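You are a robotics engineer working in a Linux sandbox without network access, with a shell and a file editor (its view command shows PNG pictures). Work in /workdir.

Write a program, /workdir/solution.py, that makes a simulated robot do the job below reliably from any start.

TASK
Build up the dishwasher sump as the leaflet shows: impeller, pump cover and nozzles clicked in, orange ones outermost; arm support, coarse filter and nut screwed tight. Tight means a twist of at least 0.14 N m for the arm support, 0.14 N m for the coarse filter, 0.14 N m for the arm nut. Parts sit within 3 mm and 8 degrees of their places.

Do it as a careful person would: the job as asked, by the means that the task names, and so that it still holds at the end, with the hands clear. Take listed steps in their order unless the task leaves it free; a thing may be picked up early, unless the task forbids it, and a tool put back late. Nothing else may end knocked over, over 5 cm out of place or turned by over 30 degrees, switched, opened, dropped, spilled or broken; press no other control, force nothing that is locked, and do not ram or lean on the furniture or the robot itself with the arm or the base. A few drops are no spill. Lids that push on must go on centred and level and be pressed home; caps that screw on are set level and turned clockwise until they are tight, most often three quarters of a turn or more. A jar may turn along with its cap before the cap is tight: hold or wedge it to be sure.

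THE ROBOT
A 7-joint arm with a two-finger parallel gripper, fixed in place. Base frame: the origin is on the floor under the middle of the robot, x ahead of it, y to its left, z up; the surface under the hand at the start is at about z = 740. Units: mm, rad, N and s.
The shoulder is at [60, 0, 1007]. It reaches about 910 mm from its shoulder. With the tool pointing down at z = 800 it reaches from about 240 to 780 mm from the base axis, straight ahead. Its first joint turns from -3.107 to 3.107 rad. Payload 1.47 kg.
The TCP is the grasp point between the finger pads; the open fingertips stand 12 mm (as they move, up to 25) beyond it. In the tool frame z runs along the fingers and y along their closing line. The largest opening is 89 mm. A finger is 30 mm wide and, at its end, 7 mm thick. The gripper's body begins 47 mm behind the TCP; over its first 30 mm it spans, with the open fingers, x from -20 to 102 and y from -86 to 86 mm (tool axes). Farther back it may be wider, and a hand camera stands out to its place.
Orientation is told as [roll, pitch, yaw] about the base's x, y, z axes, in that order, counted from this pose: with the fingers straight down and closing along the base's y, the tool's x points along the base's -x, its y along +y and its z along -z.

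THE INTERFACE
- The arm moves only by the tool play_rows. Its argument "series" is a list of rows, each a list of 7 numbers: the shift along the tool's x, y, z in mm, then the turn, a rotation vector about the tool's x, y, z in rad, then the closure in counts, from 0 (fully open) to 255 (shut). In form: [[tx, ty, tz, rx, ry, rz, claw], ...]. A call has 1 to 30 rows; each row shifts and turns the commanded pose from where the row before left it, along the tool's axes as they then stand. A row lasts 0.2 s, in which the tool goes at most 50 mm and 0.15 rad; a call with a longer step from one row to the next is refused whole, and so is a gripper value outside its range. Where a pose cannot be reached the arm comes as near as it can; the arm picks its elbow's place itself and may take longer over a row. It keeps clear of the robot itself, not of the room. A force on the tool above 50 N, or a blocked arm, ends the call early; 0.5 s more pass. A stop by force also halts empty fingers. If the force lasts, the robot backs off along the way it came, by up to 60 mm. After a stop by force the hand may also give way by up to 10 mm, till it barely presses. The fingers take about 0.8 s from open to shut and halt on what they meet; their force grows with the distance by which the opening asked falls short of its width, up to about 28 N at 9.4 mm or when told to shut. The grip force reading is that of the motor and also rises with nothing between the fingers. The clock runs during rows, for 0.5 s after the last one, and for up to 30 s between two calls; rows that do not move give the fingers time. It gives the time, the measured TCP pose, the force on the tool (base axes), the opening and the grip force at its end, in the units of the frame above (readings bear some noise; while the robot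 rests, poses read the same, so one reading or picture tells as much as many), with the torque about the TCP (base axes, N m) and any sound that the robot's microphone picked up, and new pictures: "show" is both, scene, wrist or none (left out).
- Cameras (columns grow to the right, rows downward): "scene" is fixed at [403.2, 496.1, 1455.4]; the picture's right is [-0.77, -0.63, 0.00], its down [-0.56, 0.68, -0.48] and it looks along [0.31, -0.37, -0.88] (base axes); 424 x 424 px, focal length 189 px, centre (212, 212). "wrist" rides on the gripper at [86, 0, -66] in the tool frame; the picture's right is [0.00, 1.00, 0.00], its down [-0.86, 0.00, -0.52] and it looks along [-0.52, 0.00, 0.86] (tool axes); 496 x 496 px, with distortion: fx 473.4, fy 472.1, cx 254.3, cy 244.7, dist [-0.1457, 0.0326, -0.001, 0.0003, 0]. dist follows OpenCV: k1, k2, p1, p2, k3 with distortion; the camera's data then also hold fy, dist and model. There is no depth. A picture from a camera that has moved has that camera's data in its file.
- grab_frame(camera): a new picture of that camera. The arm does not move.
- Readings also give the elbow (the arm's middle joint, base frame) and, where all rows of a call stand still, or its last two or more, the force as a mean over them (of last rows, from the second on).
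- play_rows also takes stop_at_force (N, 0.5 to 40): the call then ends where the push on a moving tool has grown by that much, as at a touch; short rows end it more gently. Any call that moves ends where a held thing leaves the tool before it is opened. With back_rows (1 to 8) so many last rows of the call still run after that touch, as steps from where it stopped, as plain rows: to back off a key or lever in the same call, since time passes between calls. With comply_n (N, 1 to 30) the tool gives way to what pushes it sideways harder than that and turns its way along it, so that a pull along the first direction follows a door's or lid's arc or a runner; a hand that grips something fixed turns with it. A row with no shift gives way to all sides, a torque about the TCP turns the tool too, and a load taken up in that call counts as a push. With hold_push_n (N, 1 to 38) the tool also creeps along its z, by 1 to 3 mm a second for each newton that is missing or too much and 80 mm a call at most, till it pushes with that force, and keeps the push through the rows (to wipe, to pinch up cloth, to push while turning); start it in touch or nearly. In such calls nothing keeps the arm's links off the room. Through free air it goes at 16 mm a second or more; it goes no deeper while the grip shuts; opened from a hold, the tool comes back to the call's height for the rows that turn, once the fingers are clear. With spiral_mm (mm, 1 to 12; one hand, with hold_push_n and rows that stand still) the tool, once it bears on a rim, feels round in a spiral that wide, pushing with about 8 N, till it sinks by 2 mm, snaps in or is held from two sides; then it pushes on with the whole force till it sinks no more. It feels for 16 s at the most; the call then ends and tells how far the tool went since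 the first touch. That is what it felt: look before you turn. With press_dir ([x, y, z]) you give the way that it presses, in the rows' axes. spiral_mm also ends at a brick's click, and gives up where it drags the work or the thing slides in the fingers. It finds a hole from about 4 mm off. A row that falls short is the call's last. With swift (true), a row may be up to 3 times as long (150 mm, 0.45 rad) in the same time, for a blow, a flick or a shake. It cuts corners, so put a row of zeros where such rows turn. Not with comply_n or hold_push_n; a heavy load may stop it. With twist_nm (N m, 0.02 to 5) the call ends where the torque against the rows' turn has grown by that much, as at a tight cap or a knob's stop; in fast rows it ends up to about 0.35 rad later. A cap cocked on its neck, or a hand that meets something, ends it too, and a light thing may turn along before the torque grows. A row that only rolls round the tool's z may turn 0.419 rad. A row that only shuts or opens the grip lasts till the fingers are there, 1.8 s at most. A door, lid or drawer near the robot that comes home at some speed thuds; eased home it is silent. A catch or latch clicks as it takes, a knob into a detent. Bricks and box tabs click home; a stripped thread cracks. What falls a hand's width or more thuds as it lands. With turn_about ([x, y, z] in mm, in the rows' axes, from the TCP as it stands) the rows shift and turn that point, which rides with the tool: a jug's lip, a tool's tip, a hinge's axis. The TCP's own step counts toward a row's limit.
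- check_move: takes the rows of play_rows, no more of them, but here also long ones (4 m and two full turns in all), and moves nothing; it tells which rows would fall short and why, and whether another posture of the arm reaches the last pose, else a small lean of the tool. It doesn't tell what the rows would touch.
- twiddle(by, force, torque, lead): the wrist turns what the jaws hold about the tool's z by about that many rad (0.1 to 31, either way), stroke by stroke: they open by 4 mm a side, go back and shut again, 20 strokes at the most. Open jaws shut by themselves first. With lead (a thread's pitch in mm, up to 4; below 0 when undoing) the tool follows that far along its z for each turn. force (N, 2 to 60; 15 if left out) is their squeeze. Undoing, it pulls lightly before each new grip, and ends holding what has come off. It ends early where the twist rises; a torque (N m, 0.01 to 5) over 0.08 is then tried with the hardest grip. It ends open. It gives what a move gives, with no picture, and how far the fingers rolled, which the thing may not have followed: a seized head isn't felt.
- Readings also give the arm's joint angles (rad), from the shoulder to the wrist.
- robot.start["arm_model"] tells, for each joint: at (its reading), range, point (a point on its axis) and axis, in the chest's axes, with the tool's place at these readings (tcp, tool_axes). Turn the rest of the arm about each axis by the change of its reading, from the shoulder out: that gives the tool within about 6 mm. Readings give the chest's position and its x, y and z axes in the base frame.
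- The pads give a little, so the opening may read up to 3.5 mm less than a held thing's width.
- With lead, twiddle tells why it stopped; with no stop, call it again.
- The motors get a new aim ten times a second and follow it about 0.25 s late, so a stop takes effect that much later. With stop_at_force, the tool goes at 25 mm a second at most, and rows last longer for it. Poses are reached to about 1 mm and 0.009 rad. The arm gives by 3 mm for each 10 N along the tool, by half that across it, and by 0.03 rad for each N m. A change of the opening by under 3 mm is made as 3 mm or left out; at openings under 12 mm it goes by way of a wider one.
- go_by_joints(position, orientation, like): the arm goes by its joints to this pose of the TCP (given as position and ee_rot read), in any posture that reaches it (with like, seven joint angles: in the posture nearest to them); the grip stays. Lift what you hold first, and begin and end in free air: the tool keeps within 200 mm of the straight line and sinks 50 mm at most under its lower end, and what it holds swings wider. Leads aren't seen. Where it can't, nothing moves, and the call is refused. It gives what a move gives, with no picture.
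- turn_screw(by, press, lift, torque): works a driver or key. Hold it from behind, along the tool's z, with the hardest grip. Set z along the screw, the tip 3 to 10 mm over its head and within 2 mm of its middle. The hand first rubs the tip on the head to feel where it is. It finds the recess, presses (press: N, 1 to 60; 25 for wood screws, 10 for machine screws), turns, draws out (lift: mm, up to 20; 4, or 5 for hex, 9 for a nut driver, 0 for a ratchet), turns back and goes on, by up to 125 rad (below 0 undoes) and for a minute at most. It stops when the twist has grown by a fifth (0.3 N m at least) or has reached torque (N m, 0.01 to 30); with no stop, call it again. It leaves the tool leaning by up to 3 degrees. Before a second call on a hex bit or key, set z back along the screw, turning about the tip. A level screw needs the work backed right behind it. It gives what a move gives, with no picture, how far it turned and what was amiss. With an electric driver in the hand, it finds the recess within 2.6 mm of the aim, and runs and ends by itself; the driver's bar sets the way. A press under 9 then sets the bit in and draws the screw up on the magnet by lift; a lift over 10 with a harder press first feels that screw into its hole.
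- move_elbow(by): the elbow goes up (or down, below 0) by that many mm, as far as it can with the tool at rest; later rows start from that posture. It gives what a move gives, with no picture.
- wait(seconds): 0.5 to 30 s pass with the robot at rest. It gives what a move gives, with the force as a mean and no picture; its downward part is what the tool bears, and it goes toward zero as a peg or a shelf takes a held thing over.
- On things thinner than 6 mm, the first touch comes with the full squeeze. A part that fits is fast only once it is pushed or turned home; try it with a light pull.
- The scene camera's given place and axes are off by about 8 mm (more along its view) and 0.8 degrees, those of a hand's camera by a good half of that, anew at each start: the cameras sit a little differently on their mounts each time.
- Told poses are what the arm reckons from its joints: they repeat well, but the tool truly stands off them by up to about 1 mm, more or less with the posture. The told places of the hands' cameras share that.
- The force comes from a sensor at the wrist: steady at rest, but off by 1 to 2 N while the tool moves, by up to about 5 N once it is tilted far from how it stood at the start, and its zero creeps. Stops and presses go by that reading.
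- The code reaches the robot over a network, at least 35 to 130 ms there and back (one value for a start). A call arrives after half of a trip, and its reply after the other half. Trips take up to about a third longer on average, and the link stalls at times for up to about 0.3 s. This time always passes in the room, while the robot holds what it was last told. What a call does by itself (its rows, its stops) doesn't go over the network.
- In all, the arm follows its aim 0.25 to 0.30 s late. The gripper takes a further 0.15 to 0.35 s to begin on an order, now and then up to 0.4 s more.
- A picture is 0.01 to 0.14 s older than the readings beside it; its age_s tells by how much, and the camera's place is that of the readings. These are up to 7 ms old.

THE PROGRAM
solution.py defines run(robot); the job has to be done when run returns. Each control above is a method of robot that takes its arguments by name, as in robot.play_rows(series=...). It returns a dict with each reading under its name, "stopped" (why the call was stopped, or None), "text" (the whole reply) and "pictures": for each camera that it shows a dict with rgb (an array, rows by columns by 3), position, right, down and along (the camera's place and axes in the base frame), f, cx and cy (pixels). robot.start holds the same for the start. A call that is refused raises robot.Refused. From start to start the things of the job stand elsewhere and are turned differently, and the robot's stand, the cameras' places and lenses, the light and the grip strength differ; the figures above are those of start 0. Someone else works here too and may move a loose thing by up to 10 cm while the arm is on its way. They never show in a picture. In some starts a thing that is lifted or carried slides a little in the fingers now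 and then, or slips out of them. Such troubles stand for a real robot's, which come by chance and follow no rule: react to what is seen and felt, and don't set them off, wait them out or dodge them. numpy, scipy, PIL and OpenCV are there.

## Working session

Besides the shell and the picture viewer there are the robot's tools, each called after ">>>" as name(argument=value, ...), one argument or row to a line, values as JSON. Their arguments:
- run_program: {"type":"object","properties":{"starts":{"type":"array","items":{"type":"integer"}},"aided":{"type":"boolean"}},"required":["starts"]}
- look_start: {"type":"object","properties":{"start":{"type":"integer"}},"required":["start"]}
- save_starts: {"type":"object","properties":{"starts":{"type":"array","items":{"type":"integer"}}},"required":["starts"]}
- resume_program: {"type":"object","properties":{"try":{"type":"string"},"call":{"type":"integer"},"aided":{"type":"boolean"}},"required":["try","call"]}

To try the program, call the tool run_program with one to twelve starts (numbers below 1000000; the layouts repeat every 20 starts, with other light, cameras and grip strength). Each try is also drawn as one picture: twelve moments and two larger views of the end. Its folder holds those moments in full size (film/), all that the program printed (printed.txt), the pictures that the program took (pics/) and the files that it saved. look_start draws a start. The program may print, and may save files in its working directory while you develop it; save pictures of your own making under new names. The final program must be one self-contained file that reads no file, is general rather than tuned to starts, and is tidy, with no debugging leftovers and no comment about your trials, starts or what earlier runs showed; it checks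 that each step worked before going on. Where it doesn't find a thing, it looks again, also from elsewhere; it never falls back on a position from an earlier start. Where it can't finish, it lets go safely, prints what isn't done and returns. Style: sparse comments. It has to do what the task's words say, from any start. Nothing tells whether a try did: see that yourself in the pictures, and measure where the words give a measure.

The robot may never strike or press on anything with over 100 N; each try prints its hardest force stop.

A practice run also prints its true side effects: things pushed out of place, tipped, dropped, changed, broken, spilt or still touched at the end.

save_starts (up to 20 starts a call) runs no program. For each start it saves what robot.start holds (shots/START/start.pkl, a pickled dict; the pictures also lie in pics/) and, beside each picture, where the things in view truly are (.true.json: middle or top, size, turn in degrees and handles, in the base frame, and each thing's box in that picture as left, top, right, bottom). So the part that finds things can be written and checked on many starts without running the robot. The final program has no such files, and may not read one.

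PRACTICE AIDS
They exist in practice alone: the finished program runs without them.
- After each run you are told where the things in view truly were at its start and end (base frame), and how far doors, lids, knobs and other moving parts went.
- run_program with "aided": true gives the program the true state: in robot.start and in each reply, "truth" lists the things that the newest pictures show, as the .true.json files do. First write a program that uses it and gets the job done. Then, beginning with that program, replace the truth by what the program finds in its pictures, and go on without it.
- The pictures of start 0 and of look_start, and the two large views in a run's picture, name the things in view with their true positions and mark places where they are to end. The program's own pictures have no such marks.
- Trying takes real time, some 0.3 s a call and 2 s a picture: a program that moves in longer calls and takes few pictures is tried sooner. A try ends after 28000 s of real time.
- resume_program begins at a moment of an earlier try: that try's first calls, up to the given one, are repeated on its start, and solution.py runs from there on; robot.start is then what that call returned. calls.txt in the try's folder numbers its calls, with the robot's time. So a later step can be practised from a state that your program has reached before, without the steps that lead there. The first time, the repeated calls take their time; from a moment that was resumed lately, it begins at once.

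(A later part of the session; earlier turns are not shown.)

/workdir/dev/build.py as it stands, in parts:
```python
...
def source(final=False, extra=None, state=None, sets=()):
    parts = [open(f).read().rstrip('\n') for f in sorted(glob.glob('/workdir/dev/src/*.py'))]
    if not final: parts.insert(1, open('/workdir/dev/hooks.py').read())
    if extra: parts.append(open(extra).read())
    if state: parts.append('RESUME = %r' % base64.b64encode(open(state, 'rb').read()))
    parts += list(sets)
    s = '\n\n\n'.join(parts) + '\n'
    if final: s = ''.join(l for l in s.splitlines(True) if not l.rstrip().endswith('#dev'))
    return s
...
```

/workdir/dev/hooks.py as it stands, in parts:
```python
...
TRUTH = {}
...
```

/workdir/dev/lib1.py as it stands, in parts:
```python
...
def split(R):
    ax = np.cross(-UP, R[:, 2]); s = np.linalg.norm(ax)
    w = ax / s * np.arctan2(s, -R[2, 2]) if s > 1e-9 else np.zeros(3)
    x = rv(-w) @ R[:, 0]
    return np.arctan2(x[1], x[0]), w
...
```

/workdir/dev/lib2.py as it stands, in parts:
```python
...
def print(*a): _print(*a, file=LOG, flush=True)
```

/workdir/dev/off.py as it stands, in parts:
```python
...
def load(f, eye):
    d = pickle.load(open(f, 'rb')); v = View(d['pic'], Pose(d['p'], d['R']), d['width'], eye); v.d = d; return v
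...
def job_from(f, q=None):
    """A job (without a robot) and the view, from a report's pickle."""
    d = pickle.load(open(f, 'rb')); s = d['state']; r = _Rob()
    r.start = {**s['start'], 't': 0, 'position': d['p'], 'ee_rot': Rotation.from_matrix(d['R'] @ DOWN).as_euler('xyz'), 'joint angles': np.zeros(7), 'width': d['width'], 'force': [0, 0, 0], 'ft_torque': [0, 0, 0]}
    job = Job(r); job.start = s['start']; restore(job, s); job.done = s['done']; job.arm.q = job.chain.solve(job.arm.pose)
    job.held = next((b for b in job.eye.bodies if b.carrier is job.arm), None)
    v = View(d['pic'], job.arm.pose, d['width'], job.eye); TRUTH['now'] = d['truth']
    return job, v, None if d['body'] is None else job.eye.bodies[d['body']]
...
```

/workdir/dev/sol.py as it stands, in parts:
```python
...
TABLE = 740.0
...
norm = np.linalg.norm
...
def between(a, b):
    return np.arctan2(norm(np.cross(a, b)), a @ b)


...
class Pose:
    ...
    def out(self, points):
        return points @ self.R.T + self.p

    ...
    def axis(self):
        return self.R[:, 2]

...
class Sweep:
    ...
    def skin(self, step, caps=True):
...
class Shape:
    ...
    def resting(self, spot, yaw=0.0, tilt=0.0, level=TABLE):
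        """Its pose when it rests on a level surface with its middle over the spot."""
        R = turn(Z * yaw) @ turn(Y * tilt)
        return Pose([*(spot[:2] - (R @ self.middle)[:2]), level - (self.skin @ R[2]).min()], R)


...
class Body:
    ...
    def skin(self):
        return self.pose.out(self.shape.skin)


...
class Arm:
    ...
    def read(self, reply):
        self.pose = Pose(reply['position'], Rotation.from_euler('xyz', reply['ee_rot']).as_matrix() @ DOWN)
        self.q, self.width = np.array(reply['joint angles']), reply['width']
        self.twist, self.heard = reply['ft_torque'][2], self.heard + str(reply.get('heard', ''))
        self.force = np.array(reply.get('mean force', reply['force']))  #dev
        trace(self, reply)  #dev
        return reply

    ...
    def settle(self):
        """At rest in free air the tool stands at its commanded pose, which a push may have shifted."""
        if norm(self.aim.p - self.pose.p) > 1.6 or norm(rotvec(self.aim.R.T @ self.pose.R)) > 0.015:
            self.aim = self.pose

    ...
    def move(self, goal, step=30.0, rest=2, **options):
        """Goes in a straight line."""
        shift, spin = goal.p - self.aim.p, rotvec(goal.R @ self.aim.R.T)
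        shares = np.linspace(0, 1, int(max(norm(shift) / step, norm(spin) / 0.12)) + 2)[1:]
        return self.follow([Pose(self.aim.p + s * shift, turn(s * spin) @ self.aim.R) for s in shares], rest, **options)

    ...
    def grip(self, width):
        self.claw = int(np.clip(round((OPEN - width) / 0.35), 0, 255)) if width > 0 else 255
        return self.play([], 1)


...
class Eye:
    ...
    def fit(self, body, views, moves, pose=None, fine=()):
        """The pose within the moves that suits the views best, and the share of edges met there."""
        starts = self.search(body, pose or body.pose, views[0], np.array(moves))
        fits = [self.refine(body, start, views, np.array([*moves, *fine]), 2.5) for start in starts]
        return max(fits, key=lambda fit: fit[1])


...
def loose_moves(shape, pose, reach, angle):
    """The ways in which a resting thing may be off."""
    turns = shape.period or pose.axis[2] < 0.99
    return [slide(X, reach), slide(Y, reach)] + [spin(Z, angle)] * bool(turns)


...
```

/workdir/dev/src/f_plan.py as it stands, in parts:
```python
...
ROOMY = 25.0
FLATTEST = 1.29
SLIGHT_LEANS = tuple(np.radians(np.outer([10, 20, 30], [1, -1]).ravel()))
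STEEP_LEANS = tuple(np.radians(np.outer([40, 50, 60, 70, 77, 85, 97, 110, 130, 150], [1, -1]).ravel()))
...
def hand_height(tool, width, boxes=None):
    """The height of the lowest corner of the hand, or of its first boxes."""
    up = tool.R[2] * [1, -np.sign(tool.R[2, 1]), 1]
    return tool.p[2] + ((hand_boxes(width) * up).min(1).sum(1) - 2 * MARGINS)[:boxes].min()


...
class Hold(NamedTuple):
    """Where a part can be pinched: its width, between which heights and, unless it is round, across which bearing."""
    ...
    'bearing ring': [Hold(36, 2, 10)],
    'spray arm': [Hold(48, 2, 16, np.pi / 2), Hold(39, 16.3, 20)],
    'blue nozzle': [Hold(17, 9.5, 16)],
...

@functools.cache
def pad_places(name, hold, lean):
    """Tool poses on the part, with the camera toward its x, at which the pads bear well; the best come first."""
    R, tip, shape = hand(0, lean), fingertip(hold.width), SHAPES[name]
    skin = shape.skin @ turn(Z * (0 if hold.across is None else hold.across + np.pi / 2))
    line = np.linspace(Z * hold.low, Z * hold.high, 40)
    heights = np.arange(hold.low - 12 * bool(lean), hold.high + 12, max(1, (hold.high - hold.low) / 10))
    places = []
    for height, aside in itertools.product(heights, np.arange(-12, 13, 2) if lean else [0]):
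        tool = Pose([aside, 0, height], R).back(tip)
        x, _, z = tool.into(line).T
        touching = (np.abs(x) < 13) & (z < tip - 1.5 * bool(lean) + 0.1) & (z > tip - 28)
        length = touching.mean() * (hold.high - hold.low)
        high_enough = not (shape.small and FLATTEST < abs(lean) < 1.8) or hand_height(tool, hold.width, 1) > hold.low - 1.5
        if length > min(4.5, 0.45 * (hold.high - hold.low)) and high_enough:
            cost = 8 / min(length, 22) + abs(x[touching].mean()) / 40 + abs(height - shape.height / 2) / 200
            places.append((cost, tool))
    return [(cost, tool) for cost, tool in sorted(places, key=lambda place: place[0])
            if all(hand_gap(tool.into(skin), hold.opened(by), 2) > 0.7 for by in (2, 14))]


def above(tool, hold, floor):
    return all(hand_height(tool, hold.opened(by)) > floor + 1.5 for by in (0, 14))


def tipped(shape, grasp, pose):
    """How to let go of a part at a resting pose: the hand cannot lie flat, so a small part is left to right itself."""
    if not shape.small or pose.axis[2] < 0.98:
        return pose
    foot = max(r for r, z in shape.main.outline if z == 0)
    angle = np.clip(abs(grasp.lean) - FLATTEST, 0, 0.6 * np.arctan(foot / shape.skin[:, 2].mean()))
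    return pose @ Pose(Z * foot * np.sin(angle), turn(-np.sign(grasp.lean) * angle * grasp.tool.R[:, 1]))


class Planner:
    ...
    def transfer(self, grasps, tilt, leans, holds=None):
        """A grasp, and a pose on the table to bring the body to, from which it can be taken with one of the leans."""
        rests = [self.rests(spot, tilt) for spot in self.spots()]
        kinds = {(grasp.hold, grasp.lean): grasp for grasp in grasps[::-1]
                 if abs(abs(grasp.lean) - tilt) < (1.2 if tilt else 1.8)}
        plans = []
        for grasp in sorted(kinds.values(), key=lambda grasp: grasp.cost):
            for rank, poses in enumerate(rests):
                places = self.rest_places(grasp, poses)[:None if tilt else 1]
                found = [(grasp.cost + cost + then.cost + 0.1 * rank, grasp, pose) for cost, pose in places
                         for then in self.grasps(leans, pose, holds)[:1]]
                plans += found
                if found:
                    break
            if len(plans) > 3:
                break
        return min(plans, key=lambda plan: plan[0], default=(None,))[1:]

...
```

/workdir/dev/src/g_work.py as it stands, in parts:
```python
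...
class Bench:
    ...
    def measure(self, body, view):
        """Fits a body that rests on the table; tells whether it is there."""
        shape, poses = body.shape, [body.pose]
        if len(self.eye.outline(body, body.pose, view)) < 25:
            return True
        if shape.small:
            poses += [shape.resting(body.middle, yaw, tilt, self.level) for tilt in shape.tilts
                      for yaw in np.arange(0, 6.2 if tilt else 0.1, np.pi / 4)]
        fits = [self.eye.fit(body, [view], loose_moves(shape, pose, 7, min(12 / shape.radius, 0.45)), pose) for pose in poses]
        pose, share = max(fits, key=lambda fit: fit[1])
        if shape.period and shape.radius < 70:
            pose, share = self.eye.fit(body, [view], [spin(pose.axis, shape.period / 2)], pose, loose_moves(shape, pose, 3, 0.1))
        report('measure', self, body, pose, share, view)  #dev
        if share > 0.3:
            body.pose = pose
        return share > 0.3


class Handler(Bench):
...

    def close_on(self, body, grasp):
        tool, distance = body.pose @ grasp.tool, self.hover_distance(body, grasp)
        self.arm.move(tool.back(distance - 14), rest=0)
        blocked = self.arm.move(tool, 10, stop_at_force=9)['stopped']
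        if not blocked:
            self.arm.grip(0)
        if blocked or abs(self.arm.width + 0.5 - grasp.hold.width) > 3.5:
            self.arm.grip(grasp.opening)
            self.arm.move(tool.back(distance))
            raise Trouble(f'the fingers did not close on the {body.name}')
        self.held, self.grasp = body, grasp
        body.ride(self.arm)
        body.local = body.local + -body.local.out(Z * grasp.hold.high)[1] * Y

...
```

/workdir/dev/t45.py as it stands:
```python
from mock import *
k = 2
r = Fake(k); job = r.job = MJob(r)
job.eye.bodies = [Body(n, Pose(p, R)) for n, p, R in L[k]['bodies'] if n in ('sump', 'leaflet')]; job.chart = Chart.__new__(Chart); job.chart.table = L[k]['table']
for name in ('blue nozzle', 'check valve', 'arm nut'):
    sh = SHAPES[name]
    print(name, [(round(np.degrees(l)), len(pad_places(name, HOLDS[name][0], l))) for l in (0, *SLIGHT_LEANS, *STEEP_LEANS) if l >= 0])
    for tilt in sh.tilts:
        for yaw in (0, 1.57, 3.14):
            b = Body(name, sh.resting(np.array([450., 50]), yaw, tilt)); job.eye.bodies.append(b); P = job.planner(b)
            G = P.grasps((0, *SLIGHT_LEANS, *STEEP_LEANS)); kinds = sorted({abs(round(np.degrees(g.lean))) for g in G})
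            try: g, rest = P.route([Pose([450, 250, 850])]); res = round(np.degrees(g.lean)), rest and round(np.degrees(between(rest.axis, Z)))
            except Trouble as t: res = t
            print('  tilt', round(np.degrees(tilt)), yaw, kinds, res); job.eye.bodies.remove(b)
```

```bash
cd /workdir/dev; python3 - <<'EOF'
p='src/f_plan.py'; s=open(p).read()
a=s.index("def above(tool"); b=s.index("def tipped(")
above=s[a:b]; s=s[:a]+s[b:]
s=s.replace("@functools.cache\ndef pad_places", above+'''def placeable(shape, hold, lean, tool):
    """Whether the fingers keep off the table when the part is set down: upright or, at a wide lean, lying."""
    if abs(lean) > WIDE_LEAN:
        return len(shape.tilts) > 1 and above(shape.resting(np.zeros(2), 0, np.sign(lean) * shape.tilts[1]) @ tool, hold, TABLE)
    return not shape.small or abs(lean) < FLATTEST or hand_height(tool, hold.width, 1) > hold.low - 1.5


@functools.cache
def pad_places''')
s=s.replace("""        high_enough = not (shape.small and FLATTEST < abs(lean) < 1.8) or hand_height(tool, hold.width, 1) > hold.low - 1.5
        if length > min(4.5, 0.45 * (hold.high - hold.low)) and high_enough:""","""        if length > min(4.5, 0.45 * (hold.high - hold.low)) and placeable(shape, hold, lean, tool):""")
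s=s.replace("FLATTEST = 1.29\n","FLATTEST, WIDE_LEAN = 1.29, 1.8\n").replace("(1.2 if tilt else 1.8)","(1.2 if tilt else WIDE_LEAN)")
s=s.replace("Hold(39, 16.3, 20)","Hold(39, 16.8, 20)")
open(p,'w').write(s)
p='src/g_work.py'; s=open(p).read()
s=s.replace("""        if not blocked:
            self.arm.grip(0)
""","""        if not blocked:
            if grasp.hold.high - grasp.hold.low < 4:
                self.arm.move(tool + Z * -5, 1, stop_at_force=2)
            self.arm.grip(0)
""").replace("""    def close_on(self, body, grasp):
""","""    def close_on(self, body, grasp):
        \"\"\"Closes the fingers on the body; for a very low hold they first feel down to its foot.\"\"\"
""")
s=s.replace("""        if shape.small:
            poses += [shape.resting(body.middle, yaw, tilt, self.level) for tilt in shape.tilts
                      for yaw in np.arange(0, 6.2 if tilt else 0.1, np.pi / 4)]
        fits = [self.eye.fit(body, [view], loose_moves(shape, pose, 7, min(12 / shape.radius, 0.45)), pose) for pose in poses]
        pose, share = max(fits, key=lambda fit: fit[1])
""","""        if shape.small:
            poses += [shape.resting(body.middle, yaw, tilt, body.skin()[:, 2].min()) for tilt in shape.tilts
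                      for yaw in np.arange(0, 6.2 if tilt % np.pi else 0.1, np.pi / 4)]
        fits = [self.eye.fit(body, [view], loose_moves(shape, pose, 7, min(12 / shape.radius, 0.45)), pose) for pose in poses]
        measured(fits)  #dev
        pose, share = max(fits, key=lambda fit: fit[1] + 0.04 * (fit is fits[0]))
""").replace('''"""Fits a body that rests on the table; tells whether it is there."""''','''"""Fits a body that is at rest; tells whether it is there."""''')
open(p,'w').write(s)
open('hooks.py','a').write("FITS = []\ndef measured(fits): FITS[:] = fits\n")
EOF
export OMP_NUM_THREADS=1 OPENBLAS_NUM_THREADS=1; python3 t45.py
cat > t46.py <<'EOF'
from off import *
sol.report = lambda *a: None
files = [f for f in sorted(glob.glob('/workdir/runs/02[2-5]*/o*_measure_*.jpg')) if any(n in f for n in ('nozzle', 'valve', 'nut', 'washer'))]
for f in files[int(sys.argv[1])::2]:
    job, v, b = job_from(f.split('_measure')[0] + '.pkl')
    if b is None: continue
    t0 = time.time(); sol.FITS.clear(); ok = job.measure(b, v)
    if not sol.FITS: continue
    c = [t for t in TRUTH['now'] or [] if t['name'] == b.name and norm(np.array(t['centre']) - b.middle) < 15]
    best = {}
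    for p, s in sol.FITS: k = round(np.degrees(between(p.axis, Z))); best[k] = max(best.get(k, 0), round(s, 2))
    tilt = round(np.degrees(between(b.pose.axis, Z)))
    print(f.split('/')[-2], f.split('/')[-1][:4], b.name, ok, 'tilt', tilt, c and c[0]['tilt'], 'BAD' if ok and (not c or abs(c[0]['tilt'] - tilt) > 12) else '', {k: float(x) for k, x in best.items()}, '%.1fs' % (time.time() - t0), flush=True)
EOF
(python3 t46.py 0 > /tmp/a0.txt 2>&1 &); python3 t46.py 1 > /tmp/a1.txt 2>&1; sleep 5; cat /tmp/a0.txt /tmp/a1.txt | sort | cut -c1-150
```

```text
blue nozzle [(0, 4), (10, 181), (20, 174), (30, 168), (40, 163), (50, 159), (60, 157), (70, 159), (77, 6), (85, 12), (97, 0), (110, 14), (130, 8), (150, 6)]
  tilt 0 0 [0, 10, 20, 30, 40, 50, 60] (0, None)
  tilt 0 1.57 [0, 10, 20, 30, 40, 50, 60] (0, None)
  tilt 0 3.14 [0, 10, 20, 30, 40, 50, 60] (0, None)
  tilt 90 0 [60, 70, 85, 110] (85, 0)
  tilt 90 1.57 [40, 50, 60, 70, 85, 110, 130, 150] (85, 0)
  tilt 90 3.14 [70, 85, 110] (-110, 90)
  tilt 57 0 [10, 20, 30, 40, 50, 60, 70, 77, 85] (-20, 0)
  tilt 57 1.57 [10, 20, 30, 40, 50, 60, 70, 77, 85, 110] (-10, 0)
  tilt 57 3.14 [30, 40, 50, 60, 70, 77, 85, 110] (70, 0)
  tilt 130 0 [130, 150] (130, 90)
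  tilt 130 1.57 [70, 130, 150] (130, 90)
  tilt 130 3.14 [130] (130, 90)
  tilt 180 0 [] there is no way to take the blue nozzle
  tilt 180 1.57 [] there is no way to take the blue nozzle
  tilt 180 3.14 [] there is no way to take the blue nozzle
check valve [(0, 6), (10, 77), (20, 64), (30, 47), (40, 31), (50, 20), (60, 21), (70, 23), (77, 22), (85, 23), (97, 12), (110, 5), (130, 0), (150, 0)]
  tilt 0 0 [0, 10, 20, 30, 40, 50, 60] (0, None)
  tilt 0 1.57 [0, 10, 20, 30, 40, 50, 60] (0, None)
  tilt 0 3.14 [0, 10, 20, 30, 40, 50, 60] (0, None)
  tilt 101 0 [97, 110] (97, 0)
  tilt 101 1.57 [97, 110] (97, 0)
  tilt 101 3.14 [97, 110] (-110, 101)
arm nut [(0, 6), (10, 198), (20, 191), (30, 183), (40, 174), (50, 169), (60, 164), (70, 160), (77, 22), (85, 21), (97, 11), (110, 104), (130, 51), (150, 60)]
  tilt 0 0 [0, 10, 20, 30, 40, 50, 60] (0, None)
  tilt 0 1.57 [0, 10, 20, 30, 40, 50, 60] (0, None)
  tilt 0 3.14 [0, 10, 20, 30, 40, 50, 60] (0, None)
  tilt 90 0 [40, 50, 60, 70, 77, 85, 97, 110] (97, 0)
  tilt 90 1.57 [30, 40, 50, 60, 70, 77, 85, 97, 110, 130, 150] (97, 0)
  tilt 90 3.14 [60, 70, 77, 85, 97, 110, 130] (97, 0)
  tilt 180 0 [] there is no way to take the arm nut
  tilt 180 1.57 [] there is no way to take the arm nut
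  tilt 180 3.14 [] there is no way to take the arm nut
022_start61 o006 check valve True tilt 0 0  {0: 0.72, 101: 0.4} 0.8s
022_start61 o069 blue nozzle True tilt 0 0  {0: 0.68, 90: 0.33, 57: 0.49, 130: 0.37, 180: 0.49} 1.8s
022_start61 o070 blue nozzle False tilt 0 []  {0: 0.23, 90: 0.26, 57: 0.24, 130: 0.23, 180: 0.2} 1.8s
022_start61 o071 blue nozzle True tilt 0 0  {0: 0.61, 90: 0.34, 57: 0.37, 130: 0.32, 180: 0.36} 1.6s
022_start61 o079 blue nozzle True tilt 0 0  {0: 0.72, 90: 0.35, 57: 0.46, 130: 0.34, 180: 0.49} 1.6s
022_start61 o086 orange nozzle True tilt 0 0  {0: 0.64, 90: 0.38, 57: 0.47, 130: 0.39, 180: 0.5} 1.6s
022_start61 o095 blue nozzle True tilt 0 0  {0: 0.68, 90: 0.34, 57: 0.45, 130: 0.35, 180: 0.41} 1.5s
022_start61 o102 blue nozzle True tilt 0 0  {0: 0.66, 90: 0.37, 57: 0.44, 130: 0.34, 180: 0.41} 1.6s
022_start61 o109 blue nozzle True tilt 0 0  {0: 0.74, 90: 0.32, 57: 0.46, 130: 0.34, 180: 0.42} 1.8s
022_start61 o110 blue nozzle True tilt 0 0  {0: 0.76, 90: 0.32, 57: 0.43, 130: 0.33, 180: 0.5} 1.5s
022_start61 o117 blue nozzle True tilt 0 0  {0: 0.78, 90: 0.3, 57: 0.45, 130: 0.34, 180: 0.45} 1.6s
022_start61 o125 orange nozzle True tilt 0 0  {0: 0.59, 90: 0.35, 57: 0.45, 130: 0.36, 180: 0.36} 1.5s
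022_start61 o132 thrust washer True tilt 0 0  {0: 0.48} 0.1s
022_start61 o133 thrust washer True tilt 0 0  {0: 0.54} 0.1s
022_start61 o138 arm nut True tilt 0 0  {0: 0.54, 90: 0.35, 180: 0.46} 0.9s
022_start64 o008 check valve True tilt 0 0  {0: 0.61, 101: 0.3} 0.8s
022_start64 o011 check valve True tilt 0 0  {0: 0.73, 101: 0.36} 0.8s
022_start64 o012 check valve True tilt 0 0  {0: 0.73, 101: 0.35} 0.8s
022_start67 o006 check valve True tilt 0 0  {0: 0.62, 101: 0.29} 0.8s
022_start67 o009 check valve True tilt 0 0  {0: 0.67, 101: 0.35} 0.6s
022_start67 o068 blue nozzle True tilt 0 0  {0: 0.76, 90: 0.32, 57: 0.43, 130: 0.32, 180: 0.48} 1.2s
022_start67 o076 blue nozzle True tilt 90 90  {0: 0.39, 90: 0.5, 57: 0.37, 130: 0.31, 180: 0.31} 1.5s
022_start67 o077 blue nozzle True tilt 90 90  {90: 0.72, 0: 0.42, 57: 0.34, 130: 0.32, 180: 0.41} 2.0s
022_start67 o080 blue nozzle True tilt 0 0  {0: 0.78, 90: 0.3, 57: 0.43, 130: 0.32, 180: 0.45} 1.8s
022_start67 o087 orange nozzle True tilt 0 0  {0: 0.77, 90: 0.33, 57: 0.4, 130: 0.31, 180: 0.44} 1.9s
022_start67 o096 blue nozzle True tilt 0 0  {0: 0.73, 90: 0.34, 57: 0.37, 130: 0.33, 180: 0.39} 2.0s
022_start67 o104 blue nozzle True tilt 0 0  {0: 0.75, 90: 0.31, 57: 0.38, 130: 0.29, 180: 0.46} 2.0s
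022_start67 o111 blue nozzle True tilt 0 0  {0: 0.71, 90: 0.33, 57: 0.43, 130: 0.24, 180: 0.39} 1.9s
022_start67 o118 orange nozzle True tilt 0 0  {0: 0.68, 90: 0.31, 57: 0.4, 130: 0.3, 180: 0.43} 2.0s
022_start67 o125 thrust washer True tilt 0 0  {0: 0.69} 0.1s
022_start67 o128 thrust washer True tilt 0 0  {0: 0.63} 0.1s
022_start67 o135 arm nut True tilt 0 0  {0: 0.59, 90: 0.36, 180: 0.41} 1.1s
022_start67 o138 arm nut True tilt 0 0  {0: 0.6, 90: 0.32, 180: 0.49} 1.0s
022_start68 o008 check valve True tilt 0 0  {0: 0.73, 101: 0.35} 0.8s
022_start68 o072 blue nozzle True tilt 0 0  {0: 0.8, 90: 0.32, 57: 0.41, 130: 0.32, 180: 0.44} 1.7s
022_start68 o080 blue nozzle True tilt 0 0  {0: 0.75, 90: 0.32, 57: 0.36, 130: 0.3, 180: 0.35} 1.9s
022_start68 o087 orange nozzle True tilt 0 0  {0: 0.75, 90: 0.32, 57: 0.38, 130: 0.29, 180: 0.38} 1.9s
022_start68 o096 blue nozzle True tilt 0 0  {0: 0.74, 90: 0.28, 57: 0.38, 130: 0.36, 180: 0.36} 2.1s
022_start68 o099 blue nozzle True tilt 0 0  {0: 0.77, 90: 0.29, 57: 0.46, 130: 0.36, 180: 0.43} 1.9s
022_start68 o100 blue nozzle True tilt 0 0  {0: 0.78, 90: 0.31, 57: 0.44, 130: 0.32, 180: 0.42} 2.1s
022_start68 o108 blue nozzle True tilt 0 0  {0: 0.77, 90: 0.26, 57: 0.41, 130: 0.32, 180: 0.31} 2.1s
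022_start68 o111 blue nozzle True tilt 0 0  {0: 0.79, 90: 0.3, 57: 0.42, 130: 0.33, 180: 0.46} 1.8s
022_start68 o118 orange nozzle True tilt 0 0  {0: 0.67, 90: 0.34, 57: 0.43, 130: 0.31, 180: 0.34} 1.8s
022_start68 o125 thrust washer True tilt 0 0  {0: 0.7} 0.1s
022_start68 o128 thrust washer True tilt 0 0  {0: 0.66} 0.1s
022_start68 o134 arm nut True tilt 0 0  {0: 0.58, 90: 0.29, 180: 0.48} 0.9s
022_start68 o138 arm nut False tilt 0 []  {0: 0.06, 90: 0.11, 180: 0.07} 1.0s
022_start69 o006 check valve True tilt 0 0  {0: 0.69, 101: 0.36} 0.6s
022_start69 o065 blue nozzle True tilt 0 0  {0: 0.83, 90: 0.3, 57: 0.38, 130: 0.3, 180: 0.39} 1.7s
022_start69 o073 blue nozzle True tilt 0 0  {0: 0.8, 90: 0.33, 57: 0.41, 130: 0.29, 180: 0.44} 1.7s
022_start69 o080 orange nozzle True tilt 0 0  {0: 0.74, 90: 0.34, 57: 0.44, 130: 0.38, 180: 0.43} 1.8s
022_start69 o089 blue nozzle True tilt 90 90  {0: 0.36, 90: 0.71, 57: 0.46, 130: 0.36, 180: 0.38} 1.6s
022_start69 o090 blue nozzle True tilt 90 90  {90: 0.63, 0: 0.48, 57: 0.3, 130: 0.33, 180: 0.31} 2.1s
022_start69 o093 blue nozzle True tilt 0 0  {0: 0.73, 90: 0.31, 57: 0.39, 130: 0.29, 180: 0.33} 1.8s
022_start69 o100 blue nozzle True tilt 0 0  {0: 0.77, 90: 0.34, 57: 0.43, 130: 0.33, 180: 0.42} 1.7s
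022_start69 o107 orange nozzle True tilt 0 0  {0: 0.73, 90: 0.31, 57: 0.42, 130: 0.32, 180: 0.37} 1.9s
022_start69 o114 thrust washer True tilt 0 0  {0: 0.69} 0.1s
022_start69 o121 arm nut True tilt 0 0  {0: 0.58, 90: 0.33, 180: 0.51} 1.0s
022_start74 o006 check valve True tilt 0 0  {0: 0.66, 101: 0.34} 0.8s
022_start74 o075 blue nozzle True tilt 0 0  {0: 0.67, 90: 0.37, 57: 0.44, 130: 0.32, 180: 0.47} 1.7s
022_start74 o083 blue nozzle True tilt 0 0  {0: 0.74, 90: 0.31, 57: 0.4, 130: 0.33, 180: 0.45} 1.7s
022_start74 o090 orange nozzle True tilt 0 0  {0: 0.66, 90: 0.33, 57: 0.37, 130: 0.3, 180: 0.41} 1.7s
022_start74 o099 blue nozzle True tilt 0 0  {0: 0.74, 90: 0.34, 57: 0.39, 130: 0.31, 180: 0.42} 1.8s
022_start74 o107 blue nozzle True tilt 0 0  {0: 0.71, 90: 0.31, 57: 0.41, 130: 0.31, 180: 0.35} 1.6s
022_start74 o114 orange nozzle True tilt 0 0  {0: 0.66, 90: 0.34, 57: 0.36, 130: 0.32, 180: 0.41} 1.9s
022_start74 o121 orange nozzle True tilt 0 0  {0: 0.76, 90: 0.37, 57: 0.44, 130: 0.37, 180: 0.45} 2.2s
022_start74 o122 orange nozzle True tilt 0 0  {0: 0.73, 90: 0.43, 57: 0.46, 130: 0.4, 180: 0.42} 1.7s
022_start74 o129 thrust washer True tilt 0 0  {0: 0.68} 0.1s
022_start74 o136 arm nut True tilt 0 0  {0: 0.57, 90: 0.37, 180: 0.49} 1.1s
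022_start76 o006 check valve True tilt 0 0  {0: 0.73, 101: 0.37} 0.7s
022_start76 o061 blue nozzle True tilt 0 0  {0: 0.83, 90: 0.33, 57: 0.42, 130: 0.24, 180: 0.43} 1.9s
022_start76 o068 blue nozzle True tilt 0 0  {0: 0.82, 90: 0.33, 57: 0.43, 130: 0.33, 180: 0.54} 1.6s
022_start76 o075 orange nozzle True tilt 0 0  {0: 0.81, 90: 0.34, 57: 0.42, 130: 0.32, 180: 0.45} 1.6s
022_start76 o084 blue nozzle True tilt 0 0  {0: 0.8, 90: 0.32, 57: 0.45, 130: 0.34, 180: 0.39} 1.9s
022_start76 o087 blue nozzle True tilt 0 0  {0: 0.82, 90: 0.36, 57: 0.43, 130: 0.34, 180: 0.49} 1.7s
022_start76 o094 blue nozzle True tilt 0 0  {0: 0.93, 90: 0.28, 57: 0.37, 130: 0.33, 180: 0.33} 2.1s
022_start76 o097 blue nozzle True tilt 0 0  {0: 0.81, 90: 0.34, 57: 0.39, 130: 0.31, 180: 0.44} 1.6s
022_start76 o104 orange nozzle True tilt 0 0  {0: 0.84, 90: 0.25, 57: 0.4, 130: 0.33, 180: 0.37} 1.9s
022_start76 o107 orange nozzle True tilt 0 0  {0: 0.82, 90: 0.39, 57: 0.43, 130: 0.37, 180: 0.48} 1.6s
022_start76 o108 orange nozzle True tilt 0 0  {0: 0.81, 90: 0.39, 57: 0.44, 130: 0.33, 180: 0.48} 1.5s
022_start76 o115 thrust washer True tilt 0 0  {0: 0.69} 0.1s
022_start76 o121 arm nut True tilt 0 0  {0: 0.87, 90: 0.23, 180: 0.55} 1.0s
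022_start76 o124 arm nut True tilt 0 0  {0: 0.49, 90: 0.3, 180: 0.47} 1.0s
022_start77 o006 check valve True tilt 0 0  {0: 0.73, 101: 0.36} 0.9s
022_start77 o073 blue nozzle True tilt 0 0  {0: 0.84, 90: 0.38, 57: 0.44, 130: 0.25, 180: 0.33} 2.4s
022_start77 o076 blue nozzle True tilt 0 0  {0: 0.85, 90: 0.33, 57: 0.43, 130: 0.31, 180: 0.45} 1.9s
022_start77 o083 blue nozzle True tilt 0 0  {0: 0.86, 90: 0.33, 57: 0.42, 130: 0.33, 180: 0.43} 1.9s
022_start77 o090 orange nozzle True tilt 0 0  {0: 0.77, 90: 0.39, 57: 0.45, 130: 0.25, 180: 0.35} 2.6s
022_start77 o093 orange nozzle True tilt 0 0  {0: 0.79, 90: 0.32, 57: 0.37, 130: 0.3, 180: 0.46} 2.0s
022_start77 o102 blue nozzle True tilt 0 0  {0: 0.86, 90: 0.29, 57: 0.42, 130: 0.26, 180: 0.44} 1.8s
022_start77 o110 blue nozzle True tilt 0 0  {0: 0.83, 90: 0.29, 57: 0.42, 130: 0.28, 180: 0.42} 1.9s
022_start77 o117 orange nozzle True tilt 0 0  {0: 0.83, 90: 0.31, 57: 0.41, 130: 0.3, 180: 0.46} 1.7s
022_start77 o124 thrust washer True tilt 0 0  {0: 0.75} 0.1s
022_start77 o129 arm nut True tilt 0 0  {0: 0.58, 90: 0.27, 180: 0.41} 1.2s
023_start100 o047 blue nozzle True tilt 0 0  {0: 0.69, 90: 0.31, 57: 0.38, 130: 0.38, 180: 0.39} 1.8s
023_start100 o048 blue nozzle True tilt 0 0  {0: 0.75, 90: 0.36, 57: 0.44, 130: 0.35, 180: 0.55} 2.1s
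023_start100 o049 orange nozzle True tilt 0 0  {0: 0.7, 90: 0.36, 57: 0.43, 130: 0.36, 180: 0.51} 1.8s
023_start100 o055 blue nozzle False tilt 0 []  {0: 0.19, 90: 0.29, 57: 0.2, 130: 0.21, 180: 0.19} 2.2s
023_start100 o056 blue nozzle True tilt 130 130  {0: 0.3, 90: 0.31, 57: 0.38, 130: 0.63, 180: 0.3} 2.1s
023_start100 o057 orange nozzle True tilt 0 0  {0: 0.72, 90: 0.32, 57: 0.46, 130: 0.39, 180: 0.4} 2.1s
023_start100 o061 orange nozzle True tilt 0 0  {0: 0.62, 90: 0.42, 57: 0.46, 130: 0.36, 180: 0.4} 1.7s
023_start100 o062 thrust washer True tilt 0 0  {0: 0.57} 0.1s
023_start100 o067 arm nut True tilt 0 0  {0: 0.64, 90: 0.35, 180: 0.46} 1.1s
023_start100 o071 arm nut True tilt 0 0  {0: 0.58, 90: 0.33, 180: 0.46} 1.0s
023_start102 o054 blue nozzle True tilt 0 0  {0: 0.75, 90: 0.39, 57: 0.39, 130: 0.32, 180: 0.41} 2.0s
023_start102 o060 blue nozzle True tilt 0 0  {0: 0.79, 90: 0.33, 57: 0.46, 130: 0.37, 180: 0.5} 2.1s
023_start102 o066 orange nozzle True tilt 0 0  {0: 0.73, 90: 0.37, 57: 0.39, 130: 0.36, 180: 0.5} 1.8s
023_start102 o072 blue nozzle True tilt 0 0  {0: 0.77, 90: 0.41, 57: 0.49, 130: 0.41, 180: 0.6} 2.0s
023_start102 o078 blue nozzle True tilt 0 0  {0: 0.75, 90: 0.39, 57: 0.52, 130: 0.4, 180: 0.56} 1.7s
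023_start102 o084 orange nozzle True tilt 0 0  {0: 0.76, 90: 0.4, 57: 0.46, 130: 0.39, 180: 0.52} 1.5s
023_start102 o085 thrust washer True tilt 0 0  {0: 0.45} 0.1s
023_start102 o090 arm nut True tilt 0 0  {0: 0.6, 90: 0.37, 180: 0.49} 0.9s
023_start103 o050 blue nozzle True tilt 0 0  {0: 0.71, 90: 0.28, 57: 0.41, 130: 0.31, 180: 0.39} 1.7s
023_start103 o056 blue nozzle False tilt 0 []  {0: 0.16, 90: 0.19, 57: 0.19, 130: 0.19, 180: 0.13} 1.9s
023_start103 o057 blue nozzle True tilt 57 58  {0: 0.32, 90: 0.29, 57: 0.68, 130: 0.4, 180: 0.32} 1.7s
023_start103 o058 orange nozzle True tilt 0 0  {0: 0.76, 90: 0.37, 57: 0.42, 130: 0.37, 180: 0.48} 1.9s
023_start103 o064 blue nozzle True tilt 0 0  {0: 0.77, 90: 0.38, 57: 0.45, 130: 0.43, 180: 0.51} 1.8s
023_start103 o070 blue nozzle True tilt 0 0  {0: 0.78, 90: 0.27, 57: 0.39, 130: 0.33, 180: 0.31} 2.0s
023_start103 o074 blue nozzle True tilt 0 0  {0: 0.84, 90: 0.37, 57: 0.43, 130: 0.39, 180: 0.52} 1.7s
023_start103 o075 blue nozzle True tilt 0 0  {0: 0.86, 90: 0.34, 57: 0.45, 130: 0.39, 180: 0.5} 1.7s
023_start103 o076 orange nozzle True tilt 0 0  {0: 0.79, 90: 0.35, 57: 0.44, 130: 0.4, 180: 0.46} 1.6s
023_start103 o082 thrust washer True tilt 0 0  {0: 0.74} 0.1s
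023_start103 o087 arm nut True tilt 0 0  {0: 0.48, 90: 0.37, 180: 0.46} 1.0s
024_start106 o006 check valve True tilt 0 0  {0: 0.7, 101: 0.43} 0.8s
024_start110 o006 check valve True tilt 0 0  {0: 0.63, 101: 0.29} 0.8s
024_start110 o010 check valve True tilt 0 0  {0: 0.75, 101: 0.33} 0.7s
024_start110 o011 check valve True tilt 0 0  {0: 0.71, 101: 0.32} 0.7s
024_start111 o002 check valve True tilt 0 0  {0: 0.65, 101: 0.4} 0.7s
024_start112 o011 check valve True tilt 0 0  {0: 0.62, 101: 0.26} 0.8s
024_start112 o015 check valve True tilt 0 0  {0: 0.73, 101: 0.38} 0.7s
024_start112 o016 check valve True tilt 0 0  {0: 0.77, 101: 0.42} 0.9s
```

```bash
cd /workdir/dev; python3 - <<'EOF'
p='src/f_plan.py'; s=open(p).read()
a=s.index("def placeable("); b=s.index("@functools.cache\ndef pad_places")
s=s[:a]+s[b:]
s=s.replace("""        if length > min(4.5, 0.45 * (hold.high - hold.low)) and placeable(shape, hold, lean, tool):""","""        high_enough = not (shape.small and FLATTEST < abs(lean) < WIDEST) or hand_height(tool, hold.width, 1) > hold.low - 1.5
        if length > min(4.5, 0.45 * (hold.high - hold.low)) and high_enough:""")
s=s.replace("WIDE_LEAN","WIDEST")
s=s.replace("""    if not shape.small or pose.axis[2] < 0.98:
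        return pose
""","""    if not shape.small:
        return pose
    if pose.axis[2] < 0.98:
        return pose + Z * max(0, pose.out(shape.skin)[:, 2].min() + 2.5 - hand_height(pose @ grasp.tool, grasp.hold.width, 1))
""").replace("so a small part is left to right itself.","so a small part is left to settle.")
open(p,'w').write(s)
p='src/g_work.py'; s=open(p).read()
s=s.replace("fit[1] + 0.04 * (fit is fits[0])","fit[1] + 0.08 * (fit is fits[0])")
open(p,'w').write(s)
EOF
export OMP_NUM_THREADS=1 OPENBLAS_NUM_THREADS=1; python3 t45.py; (ODD=1 timeout 500 python3 mock.py 0 1 2 3 4 5 > /tmp/m1.txt 2>&1 &) ; ODD=1 timeout 500 python3 mock.py 6 7 8 9 10 11  > /tmp/m2.txt 2>&1; cat /tmp/m1.txt /tmp/m2.txt | cut -c1-400
```

```text
blue nozzle [(0, 4), (10, 181), (20, 174), (30, 168), (40, 163), (50, 159), (60, 157), (70, 159), (77, 6), (85, 12), (97, 0), (110, 157), (130, 155), (150, 163)]
  tilt 0 0 [0, 10, 20, 30, 40, 50, 60] (0, None)
  tilt 0 1.57 [0, 10, 20, 30, 40, 50, 60] (0, None)
  tilt 0 3.14 [0, 10, 20, 30, 40, 50, 60] (0, None)
  tilt 90 0 [60, 70, 85, 110] (85, 0)
  tilt 90 1.57 [40, 50, 60, 70, 85, 110, 130, 150] (85, 0)
  tilt 90 3.14 [70, 85, 110] (-110, 90)
  tilt 57 0 [10, 20, 30, 40, 50, 60, 70, 77, 85] (-20, 0)
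  tilt 57 1.57 [10, 20, 30, 40, 50, 60, 70, 77, 85, 110] (-10, 0)
  tilt 57 3.14 [30, 40, 50, 60, 70, 77, 85, 110] (70, 0)
  tilt 130 0 [110, 130, 150] (130, 90)
  tilt 130 1.57 [70, 110, 130, 150] (130, 90)
  tilt 130 3.14 [110, 130, 150] (130, 90)
  tilt 180 0 [130, 150] (150, 90)
  tilt 180 1.57 [130, 150] (150, 90)
  tilt 180 3.14 [130, 150] (150, 90)
check valve [(0, 6), (10, 77), (20, 64), (30, 47), (40, 31), (50, 20), (60, 21), (70, 23), (77, 22), (85, 23), (97, 12), (110, 29), (130, 2), (150, 0)]
  tilt 0 0 [0, 10, 20, 30, 40, 50, 60] (0, None)
  tilt 0 1.57 [0, 10, 20, 30, 40, 50, 60] (0, None)
  tilt 0 3.14 [0, 10, 20, 30, 40, 50, 60] (0, None)
  tilt 101 0 [97, 110] (97, 0)
  tilt 101 1.57 [97, 110] (97, 0)
  tilt 101 3.14 [97, 110] (-110, 101)
arm nut [(0, 6), (10, 198), (20, 191), (30, 183), (40, 174), (50, 169), (60, 164), (70, 160), (77, 22), (85, 21), (97, 11), (110, 156), (130, 163), (150, 174)]
  tilt 0 0 [0, 10, 20, 30, 40, 50, 60] (0, None)
  tilt 0 1.57 [0, 10, 20, 30, 40, 50, 60] (0, None)
  tilt 0 3.14 [0, 10, 20, 30, 40, 50, 60] (0, None)
  tilt 90 0 [40, 50, 60, 70, 77, 85, 97, 110] (97, 0)
  tilt 90 1.57 [30, 40, 50, 60, 70, 77, 85, 97, 110, 130, 150] (97, 0)
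  tilt 90 3.14 [60, 70, 77, 85, 97, 110, 130] (97, 0)
  tilt 180 0 [130, 150] (150, 90)
  tilt 180 1.57 [130, 150] (150, 90)
  tilt 180 3.14 [130, 150] (150, 90)
0 FAIL blue nozzle: there is no way to take the blue nozzle ['persist', 'carry_out', 'fetch', 'route'] views 12 picks 13 calls 152 sim 286 cpu 29 [] ['there is no way to take the blue nozzle', 'there is no way to take the blue nozzle', 'there is no way to take the blue nozzle', 'there is no way to take the blue nozzle'] [('arm supp', 77), ('coarse f', 60), ('spray ar', 0)]
1 ok views 12 picks 29 calls 317 sim 566 cpu 32 [] [] [('arm supp', -110), ('arm supp', 77), ('coarse f', 70), ('blue noz', 150), ('blue noz', 85), ('blue noz', 130), ('blue noz', 85), ('blue noz', -10), ('arm nut', 150), ('arm nut', 97)]
2 ok views 12 picks 28 calls 307 sim 549 cpu 26 [] [] [('arm supp', 77), ('coarse f', 60), ('blue noz', 150), ('blue noz', 85), ('blue noz', 130), ('blue noz', 85), ('blue noz', 77), ('arm nut', 97)]
3 ok views 12 picks 30 calls 327 sim 569 cpu 32 [] [] [('arm supp', 85), ('coarse f', 70), ('blue noz', 130), ('blue noz', 85), ('blue noz', -10), ('blue noz', 150), ('blue noz', 85), ('blue noz', 20), ('arm nut', 150), ('arm nut', 97)]
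4 ok views 12 picks 29 calls 320 sim 538 cpu 30 ['noik@arm nut', 'noik@blue nozzle'] [] [('arm supp', 77), ('spray ar', 0), ('blue noz', 130), ('blue noz', 85), ('blue noz', -20), ('blue noz', 150), ('blue noz', 85), ('arm nut', 97)]
5 ok views 12 picks 31 calls 343 sim 617 cpu 35 ['jump@spray arm', 'noik@blue nozzle'] [] [('arm supp', 77), ('coarse f', 70), ('spray ar', 0), ('blue noz', 130), ('blue noz', 85), ('blue noz', 150), ('blue noz', 85), ('orange n', -30), ('blue noz', 85), ('arm nut', 150), ('arm nut', 97)]
6 ok views 12 picks 28 calls 309 sim 549 cpu 40 [] [] [('arm supp', 85), ('blue noz', 110), ('blue noz', 85), ('blue noz', 150), ('blue noz', 85), ('blue noz', -20), ('arm nut', 97)]
7 ok views 12 picks 32 calls 354 sim 621 cpu 45 ['jump@arm support'] [] [('arm supp', 130), ('arm supp', 70), ('coarse f', 70), ('blue noz', 130), ('blue noz', 85), ('blue noz', 85), ('blue noz', -10), ('blue noz', 150), ('blue noz', 85), ('arm nut', 150), ('arm nut', 97)]
8 ok views 12 picks 30 calls 332 sim 594 cpu 41 [] [] [('arm supp', -97), ('arm supp', 77), ('filter s', 40), ('coarse f', -40), ('blue noz', 85), ('blue noz', -110), ('blue noz', 85), ('blue noz', 150), ('blue noz', 85), ('arm nut', 97)]
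9 ok views 12 picks 30 calls 328 sim 566 cpu 34 ['jump@arm support'] [] [('arm supp', 77), ('coarse f', 60), ('blue noz', 150), ('blue noz', 85), ('blue noz', -10), ('blue noz', 70), ('blue noz', 85), ('blue noz', 130), ('blue noz', 85), ('arm nut', 150), ('arm nut', 97)]
10 ok views 12 picks 31 calls 340 sim 588 cpu 40 [] [] [('arm supp', 110), ('arm supp', 77), ('coarse f', -40), ('spray ar', 0), ('blue noz', 85), ('blue noz', 110), ('blue noz', 85), ('blue noz', 150), ('blue noz', 85), ('orange n', 20), ('arm nut', 97)]
11 ok views 12 picks 29 calls 316 sim 552 cpu 33 [] [] [('arm supp', 110), ('arm supp', 77), ('coarse f', -60), ('blue noz', 150), ('blue noz', 85), ('blue noz', 110), ('blue noz', 85), ('blue noz', -10), ('arm nut', 150), ('arm nut', 97)]
```

```bash
cd /workdir/dev; export OMP_NUM_THREADS=1 OPENBLAS_NUM_THREADS=1; python3 - <<'EOF'
import pickle, numpy as np
L = pickle.load(open('/workdir/tmp/layouts.pkl', 'rb'))
for n,p,R in L[0]['bodies']: print(n, p.round(), round(R[2,2],2))
EOF
(python3 t43.py 0 > /tmp/a0.txt 2>&1 &); python3 t43.py 1 > /tmp/a1.txt 2>&1; sleep 20; cat /tmp/a0.txt /tmp/a1.txt | sort -k2,3 | cut -c1-150
```

```text
sump [549.  -6. 740.] 1.0
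filter screen [578. 409. 740.] 1.0
spray arm [385. 101. 740.] 1.0
leaflet [790. 314. 869.] 0.5
coarse filter [ 386. -258.  763.] 0.21
arm support [ 559. -326.  786.] -0.36
fine filter [ 671. -260.  740.] 1.0
diverter disc [747. -81. 740.] 1.0
nozzle holder [397. 366. 740.] 1.0
thrust washer [329. 213. 740.] 1.0
orange nozzle [320. 366. 740.] 1.0
pump cover [ 391. -368.  740.] 1.0
blue nozzle [486. 168. 740.] 1.0
impeller [ 496. -231.  740.] 1.0
blue nozzle [617. 190. 740.] 1.0
blue nozzle [317. 294. 740.] 1.0
check valve [331. -47. 740.] 1.0
blue nozzle [325.  55. 740.] 1.0
bearing ring [406. 479. 740.] 1.0
arm nut [535. 613. 740.] 1.0
orange nozzle [455. 604. 740.] 1.0
100 arm nut      --  0.40 false 0.40 tilt 155/  2 err [-4.1  3.2 -8.7] at [-60.   7. 138.] 18s
102 arm nut      --  0.29 false 0.29 tilt   2/  3 err [  88.3 -119.4   17.8] at [-83.   7. 134.] 10s
103 arm nut      OK  0.57 false 0.45 tilt 179/180 err [0.4 0.  0.9] at [110.  -7. 141.] 11s
106 arm support  OK  0.73 false 0.00 tilt   0/  0 err [0.3 0.2 0.1] at [ 65.  -0. 105.] 2s
110 arm support  OK  0.66 false 0.00 tilt   0/  0 err [-0.9  0.1 -0.4] at [ 65.   1. 105.] 2s
111 arm support  --  0.38 false 0.28 tilt   0/  9 err [-1.3 -6.2  3. ] at [ 58.  -3. 112.] 1s
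113 bearing ring OK  0.67 false 0.62 tilt   2/  0 err [-1.  -0.3 -1.5] at [ 65.   1. 112.] 5s
115 bearing ring --  0.29 false 0.29 tilt   0/168 err [ 63.7 -90.7  29.8] at [ -8. -84.  77.] 6s
118 bearing ring OK  0.60 false 0.27 tilt   1/  0 err [-0.1 -0.5  0.2] at [ 65.   1. 110.] 6s
119 bearing ring OK  0.71 false 0.18 tilt   1/  0 err [-0.3 -0.5  0.1] at [ 65.  -0. 111.] 6s
100 blue nozzle  --  0.36 false 0.36 tilt 151/ 90 err [0.3 5.  6.5] at [129. -43.  78.] 16s
100 blue nozzle  OK  0.81 false 0.23 tilt   0/  0 err [-0.9 -0.1 -1.6] at [-42. -10. 143.] 16s
102 blue nozzle  --  0.22 false 0.22 tilt  90/180 err [136.  244.9 110.6] at [  29. -248.    9.] 15s
102 blue nozzle  --  0.37 false 0.37 tilt  27/ 90 err [-69.1 133.5   2.2] at [126. -66.  78.] 14s
102 blue nozzle  OK  0.42 false 0.24 tilt   3/ 90 err [ 3.  -1.8  0. ] at [-29. -38.  78.] 16s
102 blue nozzle  OK  0.50 false 0.30 tilt  91/ 90 err [ 1.2  0.4 -0.3] at [ 27.   5. 141.] 14s
103 blue nozzle  --  0.22 false 0.22 tilt  92/ 90 err [100.2 143.6 117.8] at [-191.  124.    9.] 10s
103 blue nozzle  --  0.24 false 0.24 tilt  60/ 90 err [ 170.5 -131.8   83.4] at [ 80. 200.   9.] 10s
103 blue nozzle  --  0.57 false 0.57 tilt 113/None err  at  9s
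103 blue nozzle  OK  0.56 false 0.27 tilt  31/ 58 err [ 1.8 -1.2 -0.9] at [-47. 149.   9.] 10s
106 check valve  --  0.45 false 0.45 tilt 156/ 55 err [  2.4  -4.3 -12.6] at [-7. 51. 48.] 11s
110 check valve  OK  0.66 false 0.52 tilt  24/ 27 err [-0.8  0.1 -0.1] at [-1. 50. 48.] 17s
111 check valve  --  0.50 false 0.50 tilt 151/ 55 err [  4.3   1.  -12.3] at [ 4. 45. 48.] 17s
112 check valve  OK  0.61 false 0.44 tilt  49/ 44 err [1.1 0.3 0.1] at [ 6. 53. 48.] 17s
113 coarse filte OK  0.71 false 0.00 tilt   1/  0 err [-0.9 -0.3 -2.2] at [-70.   1.  64.] 2s
115 coarse filte OK  0.65 false 0.00 tilt   0/  0 err [0.1 0.2 0.7] at [-69.  -0.  62.] 2s
118 coarse filte OK  0.65 false 0.00 tilt   1/  0 err [ 0.  -0.1 -0.3] at [-70.   0.  62.] 2s
119 coarse filte OK  0.69 false 0.00 tilt   0/  0 err [ 0.2 -0.5 -0.7] at [-70.  -0.  63.] 2s
106 diverter dis OK  0.84 false 0.35 tilt   0/  0 err [-0.5  0.   0.4] at [64.  1. 44.] 6s
110 diverter dis OK  0.76 false 0.24 tilt   2/  0 err [-1.  -0.2  0.9] at [64.  1. 44.] 4s
111 diverter dis --  0.32 false 0.32 tilt   6/ 21 err [10.3 32.  -5.5] at [97. -8. 63.] 5s
112 diverter dis OK  0.84 false 0.10 tilt   0/  0 err [ 0.5  0.1 -0.1] at [66.  2. 58.] 8s
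113 fine filter  OK  0.77 false 0.00 tilt   0/  0 err [-0.4 -0.8 -2. ] at [-70.  -0.  48.] 1s
115 fine filter  OK  0.67 false 0.00 tilt   1/  0 err [ 0.4  1.2 -0.4] at [-68.  -1.  46.] 1s
118 fine filter  --  0.44 false 0.44 tilt   1/ 90 err [-126.8   82.4   -1.1] at [-154. -126.   39.] 2s
119 fine filter  --  0.39 false 0.39 tilt   1/167 err [137.9  12.4  -5.1] at [ -58. -138.   50.] 1s
106 impeller     --  0.26 false 0.26 tilt   3/ 10 err [ -3.9 -13.6 -10.2] at [-13. -54.  54.] 4s
110 impeller     OK  0.43 false 0.23 tilt  17/  0 err [ 1.2  1.2 -2.8] at [ 38. -49.  51.] 4s
111 impeller     OK  0.75 false 0.26 tilt   0/  0 err [0.3 0.7 0.4] at [  1. -50.  46.] 4s
112 impeller     OK  0.72 false 0.19 tilt   0/  0 err [0.4 0.4 0.4] at [  1. -50.  46.] 7s
100 orange nozzl --  0.24 false 0.24 tilt  30/ 90 err [-115.4  -10.5   -2.7] at [ 19. -97.  10.] 7s
100 orange nozzl --  0.27 false 0.27 tilt  30/ 90 err [-165.5 -177.7   -1.3] at [-146.  -40.   10.] 7s
102 orange nozzl --  0.61 false 0.61 tilt 155/None err  at  7s
102 orange nozzl OK  0.58 false 0.37 tilt   4/ 90 err [ 1.6  1.4 -2.4] at [-130. -155.    9.] 13s
103 orange nozzl OK  0.64 false 0.24 tilt  73/ 74 err [ 0.1 -0.3 -0.7] at [-76.   0. 139.] 9s
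103 orange nozzl OK  0.73 false 0.17 tilt 179/180 err [ 0.2  0.7 -0.2] at [-121.  -56.   78.] 9s
111 pump cover   OK  0.84 false 0.49 tilt   1/  0 err [ 0.1  0.5 -0.6] at [  1. -50.  50.] 7s
112 pump cover   OK  0.84 false 0.46 tilt   0/  0 err [0.5 0.8 0.5] at [  1. -50.  50.] 7s
113 spray arm    --  0.16 false 0.16 tilt   0/  1 err [56.2 19.  41.9] at [ 84. -56.  83.] 2s
115 spray arm    --  0.11 false 0.11 tilt   1/180 err [115.8  -4.6 117.1] at [  88. -114.    9.] 3s
119 spray arm    --  0.13 false 0.13 tilt   0/164 err [ 74.3 -15.3  37.6] at [ 49. -74.  88.] 3s
100 thrust washe OK  0.68 false 0.13 tilt   2/  0 err [-0.5 -0.2 -0.9] at [ 64.  -0. 141.] 7s
102 thrust washe OK  0.75 false 0.13 tilt   3/  0 err [1.1 0.6 0.4] at [ 66.  -1. 140.] 4s
103 thrust washe OK  0.69 false 0.27 tilt   3/  0 err [-0.1  0.4 -0.3] at [ 65.   0. 140.] 4s
```

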